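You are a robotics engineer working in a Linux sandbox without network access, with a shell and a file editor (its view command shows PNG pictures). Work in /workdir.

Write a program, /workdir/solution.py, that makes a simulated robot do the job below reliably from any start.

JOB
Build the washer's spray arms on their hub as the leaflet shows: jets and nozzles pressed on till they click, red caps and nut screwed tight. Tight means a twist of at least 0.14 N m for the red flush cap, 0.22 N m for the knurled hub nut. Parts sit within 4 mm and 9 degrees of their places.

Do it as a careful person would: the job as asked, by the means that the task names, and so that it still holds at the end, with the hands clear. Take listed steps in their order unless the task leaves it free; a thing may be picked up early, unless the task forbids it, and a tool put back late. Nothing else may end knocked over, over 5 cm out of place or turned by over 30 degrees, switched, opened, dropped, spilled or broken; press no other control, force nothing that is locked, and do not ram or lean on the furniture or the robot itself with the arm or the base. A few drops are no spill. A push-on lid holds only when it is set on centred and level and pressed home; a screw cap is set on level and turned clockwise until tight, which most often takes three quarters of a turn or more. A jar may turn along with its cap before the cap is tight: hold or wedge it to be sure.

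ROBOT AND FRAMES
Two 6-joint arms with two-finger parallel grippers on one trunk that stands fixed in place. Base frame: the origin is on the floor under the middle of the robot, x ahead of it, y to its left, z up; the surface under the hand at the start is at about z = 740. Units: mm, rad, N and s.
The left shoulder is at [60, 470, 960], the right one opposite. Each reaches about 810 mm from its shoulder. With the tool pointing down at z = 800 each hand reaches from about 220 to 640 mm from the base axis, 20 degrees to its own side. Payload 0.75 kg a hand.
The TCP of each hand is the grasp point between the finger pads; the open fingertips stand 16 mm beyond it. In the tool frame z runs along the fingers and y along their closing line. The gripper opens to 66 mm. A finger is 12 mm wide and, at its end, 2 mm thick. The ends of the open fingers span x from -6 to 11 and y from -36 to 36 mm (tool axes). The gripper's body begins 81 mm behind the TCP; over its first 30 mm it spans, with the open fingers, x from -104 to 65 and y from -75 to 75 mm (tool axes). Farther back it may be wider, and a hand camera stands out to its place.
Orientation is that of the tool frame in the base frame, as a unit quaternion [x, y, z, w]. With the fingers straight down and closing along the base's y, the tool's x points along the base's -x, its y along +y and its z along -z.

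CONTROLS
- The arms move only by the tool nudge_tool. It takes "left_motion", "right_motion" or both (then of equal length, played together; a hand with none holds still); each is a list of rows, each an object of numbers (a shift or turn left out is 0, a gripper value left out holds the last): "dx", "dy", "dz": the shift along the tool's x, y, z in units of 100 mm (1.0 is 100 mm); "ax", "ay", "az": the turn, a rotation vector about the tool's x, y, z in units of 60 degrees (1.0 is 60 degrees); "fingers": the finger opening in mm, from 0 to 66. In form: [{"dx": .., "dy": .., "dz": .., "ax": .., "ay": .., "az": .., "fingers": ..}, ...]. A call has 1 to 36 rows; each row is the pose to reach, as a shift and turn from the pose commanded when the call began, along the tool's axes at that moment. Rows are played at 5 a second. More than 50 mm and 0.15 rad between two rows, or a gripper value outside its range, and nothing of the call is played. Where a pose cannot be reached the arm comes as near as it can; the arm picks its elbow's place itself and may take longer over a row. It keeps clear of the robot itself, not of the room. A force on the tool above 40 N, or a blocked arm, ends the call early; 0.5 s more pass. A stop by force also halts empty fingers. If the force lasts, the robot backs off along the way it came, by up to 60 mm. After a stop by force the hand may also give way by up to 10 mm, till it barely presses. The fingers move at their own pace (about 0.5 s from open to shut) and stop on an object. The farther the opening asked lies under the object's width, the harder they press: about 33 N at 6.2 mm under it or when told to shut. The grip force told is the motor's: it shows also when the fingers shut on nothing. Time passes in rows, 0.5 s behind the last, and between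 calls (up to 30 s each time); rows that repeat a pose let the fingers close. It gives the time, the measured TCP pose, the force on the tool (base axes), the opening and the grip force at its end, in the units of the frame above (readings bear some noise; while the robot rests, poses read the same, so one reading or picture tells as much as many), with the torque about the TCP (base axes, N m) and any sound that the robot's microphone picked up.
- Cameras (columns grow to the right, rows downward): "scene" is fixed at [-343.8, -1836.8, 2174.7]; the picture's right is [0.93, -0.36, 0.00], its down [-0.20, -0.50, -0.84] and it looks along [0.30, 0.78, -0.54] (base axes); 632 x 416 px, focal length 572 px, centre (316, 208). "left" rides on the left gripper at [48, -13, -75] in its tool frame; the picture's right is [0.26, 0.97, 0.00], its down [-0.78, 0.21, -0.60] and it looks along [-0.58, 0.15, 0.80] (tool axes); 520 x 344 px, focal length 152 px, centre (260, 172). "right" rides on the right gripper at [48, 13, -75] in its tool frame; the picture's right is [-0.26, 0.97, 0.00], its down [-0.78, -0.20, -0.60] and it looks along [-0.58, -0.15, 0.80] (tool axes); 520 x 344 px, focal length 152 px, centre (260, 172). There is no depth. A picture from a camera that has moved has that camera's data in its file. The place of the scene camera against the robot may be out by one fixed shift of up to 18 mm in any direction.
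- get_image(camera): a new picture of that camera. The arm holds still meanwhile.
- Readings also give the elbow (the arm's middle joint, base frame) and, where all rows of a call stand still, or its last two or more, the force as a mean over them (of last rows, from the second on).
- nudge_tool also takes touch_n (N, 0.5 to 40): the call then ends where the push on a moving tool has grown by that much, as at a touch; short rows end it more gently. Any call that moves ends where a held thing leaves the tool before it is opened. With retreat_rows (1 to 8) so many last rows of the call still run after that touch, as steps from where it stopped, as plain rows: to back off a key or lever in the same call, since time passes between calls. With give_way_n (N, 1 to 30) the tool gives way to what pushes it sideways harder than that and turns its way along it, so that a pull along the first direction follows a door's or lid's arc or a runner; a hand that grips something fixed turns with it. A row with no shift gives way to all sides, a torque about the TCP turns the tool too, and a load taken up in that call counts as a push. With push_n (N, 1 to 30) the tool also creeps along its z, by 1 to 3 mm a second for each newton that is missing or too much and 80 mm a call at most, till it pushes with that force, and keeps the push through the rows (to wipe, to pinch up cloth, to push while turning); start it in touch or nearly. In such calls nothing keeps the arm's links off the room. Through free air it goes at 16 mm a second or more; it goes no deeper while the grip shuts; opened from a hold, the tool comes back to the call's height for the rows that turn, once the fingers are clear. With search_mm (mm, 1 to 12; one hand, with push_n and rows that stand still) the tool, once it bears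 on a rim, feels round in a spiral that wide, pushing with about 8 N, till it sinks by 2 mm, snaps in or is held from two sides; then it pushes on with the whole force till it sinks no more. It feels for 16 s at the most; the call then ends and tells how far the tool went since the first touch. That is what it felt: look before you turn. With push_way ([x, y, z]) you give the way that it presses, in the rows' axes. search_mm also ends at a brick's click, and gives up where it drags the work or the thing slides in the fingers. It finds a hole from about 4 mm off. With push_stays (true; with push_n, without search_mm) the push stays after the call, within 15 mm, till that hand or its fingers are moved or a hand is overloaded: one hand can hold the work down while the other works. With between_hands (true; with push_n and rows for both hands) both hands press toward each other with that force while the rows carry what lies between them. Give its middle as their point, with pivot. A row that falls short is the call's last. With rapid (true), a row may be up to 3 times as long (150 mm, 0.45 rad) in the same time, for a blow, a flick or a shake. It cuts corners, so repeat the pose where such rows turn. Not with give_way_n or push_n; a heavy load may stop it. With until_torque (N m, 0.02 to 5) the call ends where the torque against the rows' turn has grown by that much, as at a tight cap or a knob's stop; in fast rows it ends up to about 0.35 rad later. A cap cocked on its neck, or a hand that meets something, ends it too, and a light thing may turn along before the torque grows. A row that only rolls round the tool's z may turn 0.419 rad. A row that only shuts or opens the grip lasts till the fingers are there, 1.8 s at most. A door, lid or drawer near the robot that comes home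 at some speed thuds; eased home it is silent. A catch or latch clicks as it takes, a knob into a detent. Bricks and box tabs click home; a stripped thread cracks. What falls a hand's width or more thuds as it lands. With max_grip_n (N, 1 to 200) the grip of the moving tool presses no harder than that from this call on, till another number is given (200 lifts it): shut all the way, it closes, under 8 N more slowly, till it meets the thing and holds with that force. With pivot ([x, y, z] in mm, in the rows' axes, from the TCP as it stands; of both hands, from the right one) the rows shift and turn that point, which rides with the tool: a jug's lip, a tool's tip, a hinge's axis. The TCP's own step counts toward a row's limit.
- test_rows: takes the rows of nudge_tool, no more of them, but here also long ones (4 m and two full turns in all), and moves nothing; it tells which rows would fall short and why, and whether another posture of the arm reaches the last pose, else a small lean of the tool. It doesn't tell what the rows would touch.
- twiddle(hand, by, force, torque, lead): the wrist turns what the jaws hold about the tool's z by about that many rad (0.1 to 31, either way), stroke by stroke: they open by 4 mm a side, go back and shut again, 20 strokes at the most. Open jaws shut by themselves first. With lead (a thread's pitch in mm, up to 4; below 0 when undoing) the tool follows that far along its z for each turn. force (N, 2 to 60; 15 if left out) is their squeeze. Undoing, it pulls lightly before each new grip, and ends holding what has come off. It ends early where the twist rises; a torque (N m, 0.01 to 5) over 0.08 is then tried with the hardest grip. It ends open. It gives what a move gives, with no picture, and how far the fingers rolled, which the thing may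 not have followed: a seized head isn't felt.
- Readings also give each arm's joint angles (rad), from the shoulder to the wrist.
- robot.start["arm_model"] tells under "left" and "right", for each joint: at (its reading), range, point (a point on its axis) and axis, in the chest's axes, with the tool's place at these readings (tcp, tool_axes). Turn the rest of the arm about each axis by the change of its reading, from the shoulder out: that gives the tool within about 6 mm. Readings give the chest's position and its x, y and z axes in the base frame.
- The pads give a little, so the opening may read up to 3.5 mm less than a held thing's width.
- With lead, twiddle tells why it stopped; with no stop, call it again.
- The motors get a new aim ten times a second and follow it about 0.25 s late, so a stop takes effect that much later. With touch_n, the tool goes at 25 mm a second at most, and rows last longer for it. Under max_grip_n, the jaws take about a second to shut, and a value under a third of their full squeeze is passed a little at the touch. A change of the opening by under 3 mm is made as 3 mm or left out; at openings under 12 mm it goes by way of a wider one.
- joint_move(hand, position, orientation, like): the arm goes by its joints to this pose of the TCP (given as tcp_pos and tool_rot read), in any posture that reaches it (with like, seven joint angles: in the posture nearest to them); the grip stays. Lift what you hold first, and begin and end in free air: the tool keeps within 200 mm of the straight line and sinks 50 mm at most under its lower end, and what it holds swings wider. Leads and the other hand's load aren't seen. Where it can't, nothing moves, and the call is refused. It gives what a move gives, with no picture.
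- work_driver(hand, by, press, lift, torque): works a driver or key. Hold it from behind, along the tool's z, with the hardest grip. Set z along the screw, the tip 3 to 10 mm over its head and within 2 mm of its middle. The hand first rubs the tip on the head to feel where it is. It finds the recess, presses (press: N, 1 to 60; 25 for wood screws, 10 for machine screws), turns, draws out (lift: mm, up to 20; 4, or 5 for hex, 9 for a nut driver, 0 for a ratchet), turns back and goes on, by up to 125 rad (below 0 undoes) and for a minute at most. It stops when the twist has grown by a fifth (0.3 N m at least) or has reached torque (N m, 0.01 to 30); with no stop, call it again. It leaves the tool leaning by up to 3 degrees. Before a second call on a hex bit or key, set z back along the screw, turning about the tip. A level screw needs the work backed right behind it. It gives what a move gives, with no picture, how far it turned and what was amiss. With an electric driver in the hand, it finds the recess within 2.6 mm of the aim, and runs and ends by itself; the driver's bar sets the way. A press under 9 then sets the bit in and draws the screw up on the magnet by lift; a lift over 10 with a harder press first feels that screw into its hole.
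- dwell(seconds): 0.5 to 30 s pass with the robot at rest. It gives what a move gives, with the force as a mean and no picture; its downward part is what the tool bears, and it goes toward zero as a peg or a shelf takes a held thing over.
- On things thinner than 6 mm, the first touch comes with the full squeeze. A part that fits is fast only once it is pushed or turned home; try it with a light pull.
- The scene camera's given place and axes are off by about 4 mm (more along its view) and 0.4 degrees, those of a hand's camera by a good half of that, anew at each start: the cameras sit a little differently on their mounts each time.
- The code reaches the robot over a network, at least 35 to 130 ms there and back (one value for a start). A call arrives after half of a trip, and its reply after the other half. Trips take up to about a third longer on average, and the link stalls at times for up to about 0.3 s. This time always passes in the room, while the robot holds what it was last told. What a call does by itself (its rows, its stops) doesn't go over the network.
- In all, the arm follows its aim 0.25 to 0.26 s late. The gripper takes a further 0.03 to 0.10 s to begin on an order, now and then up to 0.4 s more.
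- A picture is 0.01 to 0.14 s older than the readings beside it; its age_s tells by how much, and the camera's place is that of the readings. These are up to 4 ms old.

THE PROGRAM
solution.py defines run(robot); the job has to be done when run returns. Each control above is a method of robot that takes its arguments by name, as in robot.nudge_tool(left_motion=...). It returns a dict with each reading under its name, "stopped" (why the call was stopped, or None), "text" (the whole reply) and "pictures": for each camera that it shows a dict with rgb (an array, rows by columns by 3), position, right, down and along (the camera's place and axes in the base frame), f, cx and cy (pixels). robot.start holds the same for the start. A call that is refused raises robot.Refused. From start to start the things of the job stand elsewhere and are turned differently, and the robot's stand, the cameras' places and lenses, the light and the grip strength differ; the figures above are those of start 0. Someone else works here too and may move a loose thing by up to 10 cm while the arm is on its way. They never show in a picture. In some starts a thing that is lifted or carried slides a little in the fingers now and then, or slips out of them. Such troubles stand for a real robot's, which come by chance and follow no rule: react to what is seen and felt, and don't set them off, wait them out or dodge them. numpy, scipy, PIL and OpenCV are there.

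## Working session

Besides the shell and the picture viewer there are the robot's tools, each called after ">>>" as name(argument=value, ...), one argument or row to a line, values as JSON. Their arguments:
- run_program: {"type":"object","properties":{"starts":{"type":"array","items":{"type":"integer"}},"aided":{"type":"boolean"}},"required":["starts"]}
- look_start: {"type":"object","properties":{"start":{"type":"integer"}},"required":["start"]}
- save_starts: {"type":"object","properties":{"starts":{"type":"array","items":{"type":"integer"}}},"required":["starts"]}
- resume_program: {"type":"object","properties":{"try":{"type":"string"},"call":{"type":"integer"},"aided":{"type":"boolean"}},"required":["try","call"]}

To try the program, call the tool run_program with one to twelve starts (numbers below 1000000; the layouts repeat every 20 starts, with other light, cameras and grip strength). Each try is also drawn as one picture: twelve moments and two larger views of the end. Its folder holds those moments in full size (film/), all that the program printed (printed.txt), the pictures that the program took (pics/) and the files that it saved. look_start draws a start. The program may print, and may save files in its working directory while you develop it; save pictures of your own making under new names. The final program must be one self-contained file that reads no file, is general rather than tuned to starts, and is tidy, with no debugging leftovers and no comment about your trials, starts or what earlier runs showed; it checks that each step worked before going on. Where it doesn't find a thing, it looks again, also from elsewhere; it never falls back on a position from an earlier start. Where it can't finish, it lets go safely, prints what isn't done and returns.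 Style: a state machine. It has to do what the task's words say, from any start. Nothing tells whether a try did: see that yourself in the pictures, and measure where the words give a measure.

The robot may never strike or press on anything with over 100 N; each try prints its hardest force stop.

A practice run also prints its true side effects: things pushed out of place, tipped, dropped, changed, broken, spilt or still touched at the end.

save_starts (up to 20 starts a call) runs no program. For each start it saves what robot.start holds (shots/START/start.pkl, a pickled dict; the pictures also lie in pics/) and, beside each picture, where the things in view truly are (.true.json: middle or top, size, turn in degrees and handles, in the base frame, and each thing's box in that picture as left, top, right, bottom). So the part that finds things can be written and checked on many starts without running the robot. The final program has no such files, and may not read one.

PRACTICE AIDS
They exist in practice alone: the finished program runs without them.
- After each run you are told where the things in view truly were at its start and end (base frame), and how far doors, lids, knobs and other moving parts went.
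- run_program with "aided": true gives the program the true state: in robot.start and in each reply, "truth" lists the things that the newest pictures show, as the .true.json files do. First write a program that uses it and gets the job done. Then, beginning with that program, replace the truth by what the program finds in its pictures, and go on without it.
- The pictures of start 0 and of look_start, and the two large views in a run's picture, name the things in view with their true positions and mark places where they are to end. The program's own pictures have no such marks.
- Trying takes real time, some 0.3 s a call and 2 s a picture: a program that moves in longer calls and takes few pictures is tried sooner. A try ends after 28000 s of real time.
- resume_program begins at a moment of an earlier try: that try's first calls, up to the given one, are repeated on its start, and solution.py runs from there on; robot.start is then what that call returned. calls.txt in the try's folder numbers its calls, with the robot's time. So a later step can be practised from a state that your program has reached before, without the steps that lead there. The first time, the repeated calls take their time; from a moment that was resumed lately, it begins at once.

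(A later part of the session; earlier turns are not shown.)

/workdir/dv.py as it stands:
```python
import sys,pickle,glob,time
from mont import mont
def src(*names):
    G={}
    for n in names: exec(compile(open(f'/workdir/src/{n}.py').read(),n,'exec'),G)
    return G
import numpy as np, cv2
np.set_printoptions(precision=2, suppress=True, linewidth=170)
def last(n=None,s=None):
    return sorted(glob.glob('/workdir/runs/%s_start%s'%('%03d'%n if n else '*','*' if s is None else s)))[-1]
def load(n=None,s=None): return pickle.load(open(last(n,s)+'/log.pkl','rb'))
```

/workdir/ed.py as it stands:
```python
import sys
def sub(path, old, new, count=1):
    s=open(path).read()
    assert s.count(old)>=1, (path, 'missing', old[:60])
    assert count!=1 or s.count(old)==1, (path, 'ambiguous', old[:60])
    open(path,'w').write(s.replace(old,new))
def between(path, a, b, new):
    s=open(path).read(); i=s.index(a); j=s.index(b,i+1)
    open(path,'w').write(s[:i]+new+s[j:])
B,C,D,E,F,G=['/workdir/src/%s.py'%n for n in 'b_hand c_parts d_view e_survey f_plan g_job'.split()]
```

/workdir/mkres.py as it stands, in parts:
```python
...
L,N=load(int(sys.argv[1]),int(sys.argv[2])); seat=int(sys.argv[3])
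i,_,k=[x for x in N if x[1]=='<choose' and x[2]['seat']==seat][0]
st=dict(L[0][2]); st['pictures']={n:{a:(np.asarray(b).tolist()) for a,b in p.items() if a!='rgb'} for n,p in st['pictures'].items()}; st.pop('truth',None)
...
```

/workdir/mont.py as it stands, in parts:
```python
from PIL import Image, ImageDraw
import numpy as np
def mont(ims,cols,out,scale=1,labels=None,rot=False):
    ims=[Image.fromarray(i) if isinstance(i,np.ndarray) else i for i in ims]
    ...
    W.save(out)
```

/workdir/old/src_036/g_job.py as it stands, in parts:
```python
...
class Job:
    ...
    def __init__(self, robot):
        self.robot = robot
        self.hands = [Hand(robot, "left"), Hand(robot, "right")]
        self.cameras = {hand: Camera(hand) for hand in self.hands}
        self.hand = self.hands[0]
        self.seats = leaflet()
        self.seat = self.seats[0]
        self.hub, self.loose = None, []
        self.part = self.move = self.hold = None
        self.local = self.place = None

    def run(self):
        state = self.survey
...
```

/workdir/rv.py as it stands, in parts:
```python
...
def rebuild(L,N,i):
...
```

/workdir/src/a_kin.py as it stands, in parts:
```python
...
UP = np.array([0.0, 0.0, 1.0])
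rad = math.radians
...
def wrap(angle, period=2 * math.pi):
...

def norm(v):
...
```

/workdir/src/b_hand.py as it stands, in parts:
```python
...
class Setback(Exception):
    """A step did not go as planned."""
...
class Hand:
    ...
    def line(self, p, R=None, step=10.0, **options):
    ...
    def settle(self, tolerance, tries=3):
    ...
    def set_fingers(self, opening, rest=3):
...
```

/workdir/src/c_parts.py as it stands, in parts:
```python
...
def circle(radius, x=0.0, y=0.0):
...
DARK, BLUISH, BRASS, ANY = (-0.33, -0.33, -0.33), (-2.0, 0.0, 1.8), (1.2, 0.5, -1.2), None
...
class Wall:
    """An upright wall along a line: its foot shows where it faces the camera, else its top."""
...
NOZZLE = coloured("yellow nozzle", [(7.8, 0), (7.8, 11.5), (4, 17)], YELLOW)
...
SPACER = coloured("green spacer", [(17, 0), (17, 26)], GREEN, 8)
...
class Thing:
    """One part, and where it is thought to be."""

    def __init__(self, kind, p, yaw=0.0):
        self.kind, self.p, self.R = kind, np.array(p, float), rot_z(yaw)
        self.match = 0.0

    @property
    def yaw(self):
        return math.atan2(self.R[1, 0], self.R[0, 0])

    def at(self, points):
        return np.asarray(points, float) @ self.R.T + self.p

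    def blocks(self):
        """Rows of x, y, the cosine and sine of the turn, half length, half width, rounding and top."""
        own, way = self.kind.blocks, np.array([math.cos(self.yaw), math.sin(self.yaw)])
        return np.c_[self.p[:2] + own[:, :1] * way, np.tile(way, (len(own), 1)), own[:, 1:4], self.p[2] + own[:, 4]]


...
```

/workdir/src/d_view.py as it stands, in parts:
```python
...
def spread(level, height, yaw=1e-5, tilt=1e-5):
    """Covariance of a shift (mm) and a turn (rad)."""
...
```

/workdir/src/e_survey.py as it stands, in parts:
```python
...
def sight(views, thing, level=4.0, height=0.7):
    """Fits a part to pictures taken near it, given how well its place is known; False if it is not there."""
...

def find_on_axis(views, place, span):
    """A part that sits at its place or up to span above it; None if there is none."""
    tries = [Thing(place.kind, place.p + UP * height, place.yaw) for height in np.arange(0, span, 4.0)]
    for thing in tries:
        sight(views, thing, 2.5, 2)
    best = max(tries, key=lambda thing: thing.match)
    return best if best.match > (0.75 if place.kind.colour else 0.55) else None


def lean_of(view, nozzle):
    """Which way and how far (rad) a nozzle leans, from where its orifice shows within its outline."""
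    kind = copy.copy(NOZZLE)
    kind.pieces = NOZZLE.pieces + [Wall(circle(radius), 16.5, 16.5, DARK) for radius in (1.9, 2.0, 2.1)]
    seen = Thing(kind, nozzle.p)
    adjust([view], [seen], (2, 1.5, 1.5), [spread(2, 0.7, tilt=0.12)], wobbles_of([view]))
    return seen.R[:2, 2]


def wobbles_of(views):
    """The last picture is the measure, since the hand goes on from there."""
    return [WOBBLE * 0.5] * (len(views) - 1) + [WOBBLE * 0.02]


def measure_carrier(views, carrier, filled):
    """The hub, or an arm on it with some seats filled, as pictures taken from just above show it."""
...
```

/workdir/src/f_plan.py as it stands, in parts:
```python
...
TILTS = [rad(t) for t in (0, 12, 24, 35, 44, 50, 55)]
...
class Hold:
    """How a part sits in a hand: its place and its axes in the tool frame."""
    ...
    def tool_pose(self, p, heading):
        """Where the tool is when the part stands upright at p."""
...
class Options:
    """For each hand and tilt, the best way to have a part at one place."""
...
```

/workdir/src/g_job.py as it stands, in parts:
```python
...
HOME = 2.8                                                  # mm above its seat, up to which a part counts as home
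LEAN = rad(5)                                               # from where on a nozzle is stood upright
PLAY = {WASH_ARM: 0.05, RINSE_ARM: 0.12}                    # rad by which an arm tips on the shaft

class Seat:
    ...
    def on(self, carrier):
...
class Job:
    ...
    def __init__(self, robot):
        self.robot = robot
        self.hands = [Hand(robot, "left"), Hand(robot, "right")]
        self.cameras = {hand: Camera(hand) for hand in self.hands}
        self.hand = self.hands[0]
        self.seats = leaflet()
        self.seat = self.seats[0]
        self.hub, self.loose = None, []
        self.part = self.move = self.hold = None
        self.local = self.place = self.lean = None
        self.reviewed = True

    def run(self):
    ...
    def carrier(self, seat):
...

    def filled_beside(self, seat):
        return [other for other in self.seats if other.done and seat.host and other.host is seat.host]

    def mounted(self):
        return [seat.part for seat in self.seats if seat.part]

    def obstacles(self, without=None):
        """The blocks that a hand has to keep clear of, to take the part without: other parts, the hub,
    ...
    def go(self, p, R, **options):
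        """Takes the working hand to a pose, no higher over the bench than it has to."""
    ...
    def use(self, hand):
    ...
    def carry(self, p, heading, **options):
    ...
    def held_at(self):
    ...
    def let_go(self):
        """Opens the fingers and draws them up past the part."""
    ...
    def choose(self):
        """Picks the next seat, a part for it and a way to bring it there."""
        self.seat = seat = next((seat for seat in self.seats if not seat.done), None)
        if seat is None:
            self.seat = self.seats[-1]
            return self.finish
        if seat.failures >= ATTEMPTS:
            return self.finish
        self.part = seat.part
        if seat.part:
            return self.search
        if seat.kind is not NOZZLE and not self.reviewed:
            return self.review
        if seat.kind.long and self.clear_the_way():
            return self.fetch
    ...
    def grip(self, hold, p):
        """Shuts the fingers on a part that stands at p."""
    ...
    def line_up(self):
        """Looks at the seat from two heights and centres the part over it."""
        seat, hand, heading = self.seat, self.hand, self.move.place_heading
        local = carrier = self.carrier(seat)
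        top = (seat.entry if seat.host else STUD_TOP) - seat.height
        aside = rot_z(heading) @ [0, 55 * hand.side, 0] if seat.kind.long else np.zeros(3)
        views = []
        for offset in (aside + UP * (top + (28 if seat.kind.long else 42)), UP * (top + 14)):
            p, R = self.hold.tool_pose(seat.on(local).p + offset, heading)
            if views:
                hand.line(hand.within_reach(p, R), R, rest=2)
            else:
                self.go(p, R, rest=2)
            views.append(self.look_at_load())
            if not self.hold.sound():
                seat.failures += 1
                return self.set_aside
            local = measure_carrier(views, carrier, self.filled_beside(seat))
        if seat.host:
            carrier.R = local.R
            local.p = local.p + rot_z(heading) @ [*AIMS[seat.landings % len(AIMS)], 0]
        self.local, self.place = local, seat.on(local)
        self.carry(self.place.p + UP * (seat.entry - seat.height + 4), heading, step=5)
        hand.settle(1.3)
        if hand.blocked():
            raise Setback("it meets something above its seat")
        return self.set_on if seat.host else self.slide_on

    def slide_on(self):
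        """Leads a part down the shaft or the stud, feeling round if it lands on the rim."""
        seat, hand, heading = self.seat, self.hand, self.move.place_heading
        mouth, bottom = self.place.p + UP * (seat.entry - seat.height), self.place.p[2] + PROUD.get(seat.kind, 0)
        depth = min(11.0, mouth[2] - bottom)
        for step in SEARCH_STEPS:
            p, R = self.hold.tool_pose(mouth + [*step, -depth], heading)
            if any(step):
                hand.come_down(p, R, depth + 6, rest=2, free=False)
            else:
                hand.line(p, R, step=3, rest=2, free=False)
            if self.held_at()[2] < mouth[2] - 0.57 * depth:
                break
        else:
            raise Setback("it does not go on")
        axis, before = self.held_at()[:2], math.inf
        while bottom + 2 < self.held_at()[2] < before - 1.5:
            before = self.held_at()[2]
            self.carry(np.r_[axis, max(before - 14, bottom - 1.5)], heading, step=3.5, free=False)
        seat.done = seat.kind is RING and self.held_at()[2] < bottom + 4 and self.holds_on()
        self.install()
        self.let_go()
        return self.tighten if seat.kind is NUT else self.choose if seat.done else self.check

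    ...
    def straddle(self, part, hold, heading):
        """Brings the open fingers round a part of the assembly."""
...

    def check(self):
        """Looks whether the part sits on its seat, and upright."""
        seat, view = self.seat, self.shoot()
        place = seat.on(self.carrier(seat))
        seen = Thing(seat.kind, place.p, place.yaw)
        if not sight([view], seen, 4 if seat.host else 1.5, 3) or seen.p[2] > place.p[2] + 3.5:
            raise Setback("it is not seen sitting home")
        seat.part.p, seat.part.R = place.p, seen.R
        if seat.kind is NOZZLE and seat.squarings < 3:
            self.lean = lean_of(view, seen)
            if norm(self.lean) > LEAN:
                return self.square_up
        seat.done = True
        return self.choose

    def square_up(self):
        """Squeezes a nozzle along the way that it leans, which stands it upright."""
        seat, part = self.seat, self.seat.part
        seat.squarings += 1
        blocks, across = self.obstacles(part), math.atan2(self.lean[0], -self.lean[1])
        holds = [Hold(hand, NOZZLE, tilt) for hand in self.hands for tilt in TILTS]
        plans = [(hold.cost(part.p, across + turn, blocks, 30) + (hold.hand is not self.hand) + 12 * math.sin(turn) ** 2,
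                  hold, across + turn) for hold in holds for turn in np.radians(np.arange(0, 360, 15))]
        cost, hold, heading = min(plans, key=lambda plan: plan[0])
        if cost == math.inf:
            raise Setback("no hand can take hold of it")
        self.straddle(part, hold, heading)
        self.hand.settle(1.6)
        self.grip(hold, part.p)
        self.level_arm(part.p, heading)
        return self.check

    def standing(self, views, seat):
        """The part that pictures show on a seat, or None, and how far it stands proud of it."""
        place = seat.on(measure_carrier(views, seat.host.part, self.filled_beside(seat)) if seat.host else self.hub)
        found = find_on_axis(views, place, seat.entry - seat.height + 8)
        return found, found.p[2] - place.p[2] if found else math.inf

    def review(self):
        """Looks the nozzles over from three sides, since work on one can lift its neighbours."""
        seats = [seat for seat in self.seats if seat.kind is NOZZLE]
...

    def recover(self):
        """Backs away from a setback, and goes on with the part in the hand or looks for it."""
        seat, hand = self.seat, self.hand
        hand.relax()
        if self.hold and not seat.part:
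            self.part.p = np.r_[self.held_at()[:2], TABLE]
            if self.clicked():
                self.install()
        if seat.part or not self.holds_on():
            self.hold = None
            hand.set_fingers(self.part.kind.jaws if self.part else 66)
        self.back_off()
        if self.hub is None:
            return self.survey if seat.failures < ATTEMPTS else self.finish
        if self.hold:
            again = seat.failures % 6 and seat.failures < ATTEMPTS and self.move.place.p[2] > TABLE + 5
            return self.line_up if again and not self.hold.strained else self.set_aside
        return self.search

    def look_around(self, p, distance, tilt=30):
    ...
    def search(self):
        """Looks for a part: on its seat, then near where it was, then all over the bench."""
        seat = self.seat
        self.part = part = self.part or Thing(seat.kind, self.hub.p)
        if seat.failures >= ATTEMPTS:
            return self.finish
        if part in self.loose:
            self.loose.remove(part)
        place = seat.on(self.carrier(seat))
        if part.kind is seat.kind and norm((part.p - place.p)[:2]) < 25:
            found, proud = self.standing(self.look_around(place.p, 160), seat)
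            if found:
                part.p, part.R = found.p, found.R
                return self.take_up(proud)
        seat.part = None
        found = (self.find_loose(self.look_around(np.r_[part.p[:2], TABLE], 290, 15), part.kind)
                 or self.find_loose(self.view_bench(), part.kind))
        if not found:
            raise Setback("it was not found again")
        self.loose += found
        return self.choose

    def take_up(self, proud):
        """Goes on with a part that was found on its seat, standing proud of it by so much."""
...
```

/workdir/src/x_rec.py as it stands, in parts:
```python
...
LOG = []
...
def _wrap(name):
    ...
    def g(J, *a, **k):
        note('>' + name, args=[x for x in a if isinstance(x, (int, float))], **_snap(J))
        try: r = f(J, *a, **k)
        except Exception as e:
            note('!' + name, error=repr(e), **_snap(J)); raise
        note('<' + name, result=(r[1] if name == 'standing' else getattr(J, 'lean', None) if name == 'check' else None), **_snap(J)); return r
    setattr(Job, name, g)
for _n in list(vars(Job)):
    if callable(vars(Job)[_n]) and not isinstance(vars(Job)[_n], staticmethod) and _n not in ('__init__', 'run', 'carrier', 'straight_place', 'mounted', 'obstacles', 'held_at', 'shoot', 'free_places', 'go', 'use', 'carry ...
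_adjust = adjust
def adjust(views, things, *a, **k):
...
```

```bash
cd /workdir && python3 - <<'EOF'
from ed import *
between(E,'def find_on_axis(','def wobbles_of(','''def find_on_axis(views, place, span):
    """A part that sits at its place or up to span above it; None if there is none."""
    tries = [Thing(place.kind, place.p + UP * height, place.yaw) for height in np.arange(0, span, 4.0)]
    for thing in tries:
        sight(views, thing, 2.5, 2)
    best = max(tries, key=lambda thing: thing.match)
    if place.kind in (NOZZLE, SPACER):
        fit_lean(views, best)
    return best if best.match > (0.75 if place.kind.colour else 0.55) else None


def fit_lean(views, thing):
    """Lets a round part lean as the pictures show it; a nozzle's orifice shows that best."""
    seen = Thing(copy.copy(thing.kind), thing.p)
    seen.kind.pieces = thing.kind.pieces + [Wall(circle(2), 16.5, 16.5, DARK)] * (thing.kind is NOZZLE)
    reaches = (2, 1.5, 1.5) if thing.match > 0.75 else (6, 5, 4, 3, 2, 1.5)
    adjust(views, [seen], reaches, [spread(2.5, 1.5, tilt=0.2)], wobbles_of(views))
    thing.p, thing.R, thing.match = seen.p, seen.R, seen.match


''')
sub(C,'''    def at(self, points):''','''    @property
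    def lean(self):
        return norm(self.R[:2, 2])

    def at(self, points):''')
sub(G,'''        self.local = self.place = self.lean = None
        self.reviewed = True
''','''        self.local = self.place = None
        self.reviewed, self.unaligned = True, [seat for seat in self.seats[::-1] if seat.kind.long]
''')
sub(G,'''            self.seat = self.seats[-1]
            return self.finish
''','''            self.seat = self.seats[-1]
            return self.align if self.unaligned else self.finish
''')
between(G,'    def filled_beside(','    def mounted(','''    def measure(self, views, host):
        """The hub, or the arm in the seat host, as pictures taken near it show it."""
        if host:
            return measure_carrier(views, host.part, [seat for seat in self.seats if seat.done and seat.host is host])
        hub = measure_carrier(views, self.hub, [])
        for arm in [seat for seat in self.seats if seat.done and seat.kind.long][-1:]:
            hub.p[:2] = (hub.p[:2] + self.measure(views, arm).p[:2]) / 2
        return hub

''')
sub(G,'measure_carrier(views, carrier, self.filled_beside(seat))','self.measure(views, seat.host)')
sub(G,'''        while bottom + 2 < self.held_at()[2] < before - 1.5:
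            before = self.held_at()[2]
            self.carry(np.r_[axis, max(before - 14, bottom - 1.5)], heading, step=3.5, free=False)
''','''        while bottom + 2 < self.held_at()[2] < before - 4:
            before = self.held_at()[2]
            self.carry(np.r_[axis, max(before - 14, bottom - 1.5)], heading, step=3.5, free=False)
        if self.held_at()[2] > bottom + 9:
            self.hold.strained = True
            raise Setback("it jams on the shaft")
''')
between(G,'    def check(self):','    def recover(','''    def check(self):
        """Looks whether the part sits on its seat."""
        seat = self.seat
        place = seat.on(self.carrier(seat))
        seen = Thing(seat.kind, place.p, place.yaw)
        if not sight([self.shoot()], seen, 4 if seat.host else 1.5, 3) or seen.p[2] > place.p[2] + 3.5:
            raise Setback("it is not seen sitting home")
        seat.part.p, seat.part.R = place.p, seen.R
        seat.done = True
        return self.choose

    def standing(self, views, seat):
        """The part that pictures show on a seat, or None, and how far it stands proud of it."""
        place = seat.on(self.measure(views, seat.host) if seat.host else self.hub)
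        found = find_on_axis(views, place, seat.entry - seat.height + 8)
        return found, found.p[2] - place.p[2] if found else math.inf

    def review(self):
        """Looks from three sides whether the nozzles sit home and upright; work on one can lift its neighbours."""
        seats = [seat for seat in self.seats if seat.kind is NOZZLE]
        for half in (seats[:3], seats[3:]):
            self.seat, self.part = half[1], half[1].part
            views = self.look_around(self.part.p, 160)
            for seat in half:
                found, proud = self.standing(views, seat)
                seat.done = proud < HOME and found.lean < LEAN
        self.reviewed = True
        return self.choose

    def square_up(self):
        """Squeezes a part on its seat along the way that it leans, which stands it upright."""
        seat, part = self.seat, self.part
        seat.squarings += 1
        blocks, across = self.obstacles(part), math.atan2(part.R[0, 2], -part.R[1, 2])
        holds = [Hold(hand, part.kind, tilt) for hand in self.hands for tilt in TILTS]
        plans = [(hold.cost(part.p, across + turn, blocks, 30) + (hold.hand is not self.hand) + 12 * math.sin(turn) ** 2,
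                  hold, across + turn) for hold in holds for turn in np.radians(np.arange(0, 360, 15))]
        cost, hold, heading = min(plans, key=lambda plan: plan[0])
        if cost == math.inf:
            raise Setback("no hand can take hold of it")
        self.straddle(part, hold, heading)
        self.hand.settle(1.6)
        self.grip(hold, part.p)
        self.let_go()
        return self.search

    def align(self):
        """Looks at an arm from above one end and, while it is askew within its play, leads it straight by that end."""
        self.seat = seat = self.unaligned.pop()
        self.part, straight = seat.part, seat.on(self.hub)
        lever = seat.kind.length / 2 - 45
        plans = [(cost + (hand is not self.hand), Hold(hand, seat.kind, tilt), heading, end)
                 for end in (straight.R[:, 0] * lever, -straight.R[:, 0] * lever)
                 for (hand, tilt), (cost, heading) in Options(
                     self.hands, Thing(seat.kind, straight.p + end, straight.yaw), self.obstacles(seat.part)).ways.items()]
        cost, hold, heading, end = min(plans, key=lambda plan: plan[0])
        if cost == math.inf:
            return self.choose
        self.use(hold.hand)
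        hand = self.hand
        for _ in range(3):
            self.go(*hold.tool_pose(straight.p + end + UP * 55, heading), fingers=seat.kind.jaws, rest=2)
            seen = self.measure([self.shoot()], seat)
            if abs(wrap(seen.yaw - straight.yaw, math.pi)) < SKEW:
                break
            hand.line(*hold.tool_pose(seen.p + end, heading), step=6)
            hand.set_fingers(0, 4)
            self.hold, aim = hold, seen.p + end
            for _ in range(3):
                miss = (self.held_at() - seen.p - end) @ straight.R[:, 1]
                if abs(miss) > 0.7:
                    aim = aim - miss * straight.R[:, 1]
                    self.carry(aim, heading, rest=2, free=False)
            self.let_go()
        return self.choose

''')
sub(G,'''                return self.take_up(proud)''','''                return self.square_up if found.lean > LEAN and seat.squarings < 3 else self.take_up(proud)''')
sub(G,'''LEAN = rad(5)                                               # from where on a nozzle is stood upright
''','''LEAN = rad(5)                                               # up to which a part counts as upright
SKEW = rad(0.8)                                             # up to which an arm counts as straight
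''')
sub('/workdir/src/x_rec.py',"'filled_beside')","'measure')")
sub('/workdir/src/x_rec.py',"result=(r[1] if name == 'standing' else getattr(J, 'lean', None) if name == 'check' else None)","result=((r[1], r[0] and r[0].lean, r[0] and r[0].p) if name == 'standing' else None)")
sub('/workdir/mkres.py',"i,_,k=[x for x in N if x[1]=='<choose' and x[2]['seat']==seat][0]","i,_,k=[x for x in N if x[1]=='<choose' and x[2]['seat']==min(seat,17)][-(seat>17)]")
EOF
cat > /tmp/l5.py <<'EOF'
import sys; sys.path.insert(0,'/workdir')
from rv import *
L,N=load(38,20)
for pics in ((663,665,667),(728,730,732),(793,795,797)):
    views=[rebuild(L,N,j) for j in pics]
    f=find_on_axis(views,Thing(SPACER,views[0].state['hub'][1]+[0,0,63]),60); print(f and (f.p,f.match,np.degrees(f.lean),f.R[:,2]))
EOF
python3 /tmp/l5.py
cat > /tmp/x4.py <<'EOF'

def hook(J):
    shoot=J.shoot
    def s():
        v=shoot(); T=LOG[-1][2]['truth']
        print(len(LOG),[(t['name'][-6:],t['centre'][:2],t['yaw']) for t in T if t['centre'][2]>790 and (' arm' in t['name'] or 'nut' in t['name'] or 'cap' in t['name'] or 'ring' in t['name'])])
        return v
    J.shoot=s
    m=J.measure
    def mm(v,h):
        r=m(v,h); print('measured',h and np.degrees(wrap(r.yaw-h.on(J.hub).yaw,math.pi))); return r
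    J.measure=mm
    fin=J.finish
    def finish():
        J.finish=fin; J.seat=J.seats[-1]; J.part=J.seat.part; J.seat.turned=38.; J.seat.done=False
        st=J.stroke
        def stroke(*a):
            r=st(*a); print('twists',np.round(r,2)); return r
        J.stroke=stroke
        return J.tighten
    J.finish=finish
EOF
python3 mkres.py 38 26 18 /tmp/x4.py
```

```text
(array([473.98,  99.2 , 844.48]), np.float64(0.9957264957264957), np.float64(21.30609784600765), array([0.23, 0.29, 0.93]))
(array([473.89,  99.21, 844.57]), np.float64(1.0), np.float64(20.90182293750869), array([0.22, 0.29, 0.93]))
(array([473.99,  99.07, 844.18]), np.float64(0.9873417721518988), np.float64(20.999422519004515), array([0.22, 0.29, 0.93]))
1868 solution.py
resume try=038_start26 call=1408
```

>>> resume_program(
  try="038_start26",
  call=1408,
  aided=true,
)

```text
start 26: the program ran to its end; ended at 2276 s after 36 calls; force stops 0; side effects: none; picture: runs/039_start26/film.png
truly, at the start (base frame, mm): grey wash arm middle [520.0, 195.0, 756.0], turned 0.0 degrees; black rinse arm middle [454.0, -433.0, 752.0], turned 74.0 degrees; green spacer middle [540.0, 95.0, 753.0], turned -23.0 degrees; white thrust ring middle [634.0, -93.0, 744.0], turned -130.0 degrees; white thrust ring middle [376.0, 57.0, 744.0], turned 114.0 degrees; blue jet middle [426.0, 348.0, 749.0], turned -169.0 degrees; blue jet middle [550.0, 257.0, 749.0], turned 124.0 degrees; blue jet middle [435.0, 104.0, 749.0], turned -48.0 degrees; blue jet middle [482.0, 299.0, 749.0], turned -157.0 degrees; red flush cap middle [418.0, 272.0, 748.0], turned 114.0 degrees; red flush cap middle [587.0, 341.0, 748.0], turned -102.0 degrees; yellow nozzle middle [428.0, -94.0,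 748.0], turned 102.0 degrees; yellow nozzle middle [408.0, -171.0, 748.0], turned -52.0 degrees; yellow nozzle middle [641.0, -194.0, 748.0], turned -153.0 degrees; yellow nozzle middle [496.0, -242.0, 748.0], turned -113.0 degrees; yellow nozzle middle [701.0, -355.0, 748.0], turned 120.0 degrees
truly, at the end (base frame, mm): grey wash arm middle [520.0, -50.0, 795.0], turned -90.0 degrees; black rinse arm middle [520.0, -50.0, 841.0], turned -1.0 degrees; green spacer middle [521.0, -50.0, 816.0], turned -42.0 degrees; white thrust ring middle [520.0, -50.0, 849.0], turned 17.0 degrees; white thrust ring middle [520.0, -50.0, 774.0], turned 99.0 degrees; blue jet middle [520.0, -145.0, 812.0], turned 94.0 degrees; blue jet middle [520.0, 0.0, 812.0], turned 88.0 degrees; blue jet middle [520.0, -100.0, 812.0], turned -52.0 degrees; blue jet middle [520.0, 45.0, 812.0], turned 140.0 degrees; red flush cap middle [520.0, -203.0, 811.0], turned 55.0 degrees; red flush cap middle [520.0, 103.0, 811.0], turned -125.0 degrees; yellow nozzle middle [430.0, -49.0, 854.0], turned 65.0 degrees; yellow nozzle middle [650.0, -52.0, 854.0], turned -68.0 degrees; yellow nozzle middle [570.0, -51.0, 854.0], turned -155.0 degrees; yellow nozzle middle [470.0, -49.0, 853.0], turned -119.0 degrees; yellow nozzle middle [610.0, -51.0, 853.0], turned 111.0 degrees
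5 [('sh arm', [520.0, -50.0], -93.0), ('se arm', [520.0, -50.0], -3.0), ('t ring', [520.0, -51.0], 14.0), ('sh cap', [513.0, -203.0], 52.0), ('sh cap', [527.0, 103.0], -128.0)]
measured -2.6538029146683386
12 [('sh arm', [520.0, -50.0], -90.0), ('se arm', [520.0, -50.0], -1.0), ('t ring', [520.0, -50.0], 17.0), ('sh cap', [520.0, -203.0], 55.0), ('sh cap', [520.0, 103.0], -125.0)]
measured 0.07547187628086713
14 [('sh arm', [520.0, -50.0], -90.0), ('se arm', [520.0, -50.0], -1.0), ('t ring', [520.0, -50.0], 17.0), ('sh cap', [520.0, -203.0], 55.0), ('sh cap', [520.0, 103.0], -125.0)]
measured -0.6809932756834481
16 [('sh arm', [520.0, -50.0], -90.0), ('se arm', [520.0, -50.0], -1.0), ('t ring', [520.0, -50.0], 17.0), ('sh cap', [520.0, -203.0], 55.0), ('sh cap', [520.0, 103.0], -125.0)]
18 [('sh arm', [520.0, -50.0], -90.0), ('se arm', [520.0, -50.0], -1.0), ('t ring', [520.0, -50.0], 17.0), ('sh cap', [520.0, -203.0], 55.0), ('sh cap', [520.0, 103.0], -125.0)]
twists [0.12 0.36]
27 [('sh arm', [520.0, -50.0], -90.0), ('se arm', [520.0, -50.0], -1.0), ('t ring', [520.0, -50.0], 17.0), ('sh cap', [520.0, -203.0], 55.0), ('sh cap', [520.0, 103.0], -125.0)]
twists [0.16 0.42]
36 [('sh arm', [520.0, -50.0], -90.0), ('se arm', [520.0, -50.0], -1.0), ('t ring', [520.0, -50.0], 17.0), ('sh cap', [520.0, -203.0], 55.0), ('sh cap', [520.0, 103.0], -125.0)]
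The spray arms are built.
```

```bash
cd /workdir && python3 st.py 38 26 | tail -4; python3 st.py 38 24 29 | grep -B3 '^start\|zzz' | tail -3; python3 - <<'EOF'
from dv import *
for run,s,a in ((38,26,1300),(39,26,0),(38,24,1150),(38,29,1220)):
    L,N=load(run,s)
    print(run,s,[(i,len(r['truth']),[(t['name'][-4:],t['yaw']) for t in r['truth'] if 'nut' in t['name'] or 'ring' in t['name'] and t['centre'][2]>840 or 'rinse' in t['name']]) for i,(n,k,r) in enumerate(L) if i>=a and isinstance(r,dict) and n in('get_image','start') and 'truth' in r])
EOF
ls runs/039_start26 runs/039_start26/pics | head -40
```

```text
  21 r t35 g30 at [519.6 -47.7 855.1] hp 7.5  4/-0  9/-0  6/-1  5/-2 11/-2 15/-4
  22 r t35 g30 at [519.8 -46.6 854.5] hp 7.7  5/+0 14/+0  9/-0 10/-1 10/-2 21/-2
  23 r t35 g30 at [519.6 -47.3 854.4] hp 5.0 18/-0 17/-0 17/-0 19/-1 26/-2
  24 r t35 g30 at [519.8 -47.3 854.2] hp 4.5 34/-0 45/-0
   1 r t0 g26 at [ 457.1 -150.8  804.5] hp 3.1 28/+1 17/+0 29/+1
   2 r t0 g26 at [ 457.4 -151.4  803.1] hp 3.9 39/+2 19/+1 37/+4
start 29 call 975 seat 17 hub nut part [465.14   1.95 854.  ]
38 26 [(1300, 16, [(' arm', -3.0), ('ring', 149.0)]), (1314, 16, [(' arm', -3.0), ('ring', 79.0)]), (1328, 16, [(' arm', -3.0), ('ring', 79.0)]), (1342, 16, [(' arm', -3.0), ('ring', 71.0)]), (1356, 16, [(' arm', -3.0), ('ring', 57.0)]), (1370, 16, [(' arm', -3.0), ('ring', 57.0)]), (1384, 16, [(' arm', -3.0), ('ring', 57.0)]), (1397, 16, [(' arm', -3.0), ('ring', 14.0)]), (1408, 16, [(' arm', -3.0), ('ring', 14.0)])]
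39 26 [(4, 16, [(' arm', -3.0), ('ring', 14.0)]), (11, 16, [(' arm', -1.0), ('ring', 17.0)]), (13, 16, [(' arm', -1.0), ('ring', 17.0)]), (15, 16, [(' arm', -1.0), ('ring', 17.0)]), (17, 16, [(' arm', -1.0), ('ring', 17.0)]), (26, 16, [(' arm', -1.0), ('ring', 17.0)]), (35, 16, [(' arm', -1.0), ('ring', 17.0)])]
38 24 [(1152, 16, [(' arm', 0.0), ('ring', 133.0)]), (1165, 16, [(' arm', 0.0), ('ring', 133.0)]), (1177, 16, [(' arm', 0.0), ('ring', 133.0)]), (1189, 16, [(' arm', 0.0), ('ring', 133.0)]), (1201, 16, [(' arm', 0.0), ('ring', 133.0)]), (1212, 16, [(' arm', -1.0), ('ring', 132.0)]), (1221, 16, [(' arm', -1.0), ('ring', 132.0)])]
38 29 [(1228, 16, [(' arm', 0.0), ('ring', -79.0)]), (1242, 16, [(' arm', 0.0), ('ring', -79.0)]), (1255, 16, [(' arm', 0.0), ('ring', -79.0)]), (1268, 16, [(' arm', 0.0), ('ring', -79.0)]), (1281, 16, [(' arm', 0.0), ('ring', -80.0)]), (1292, 16, [(' arm', 0.0), ('ring', -80.0)])]
runs/039_start26:
calls.txt
film
film.png
log.pkl
pics
printed.txt
solution.py

runs/039_start26/pics:
1476_right.json
1476_right.png
1481_right.json
1481_right.png
1488_right.json
1488_right.png
1490_right.json
1490_right.png
1492_right.json
1492_right.png
1494_right.json
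1494_right.png
1503_right.json
1503_right.png
1512_right.json
1512_right.png
```

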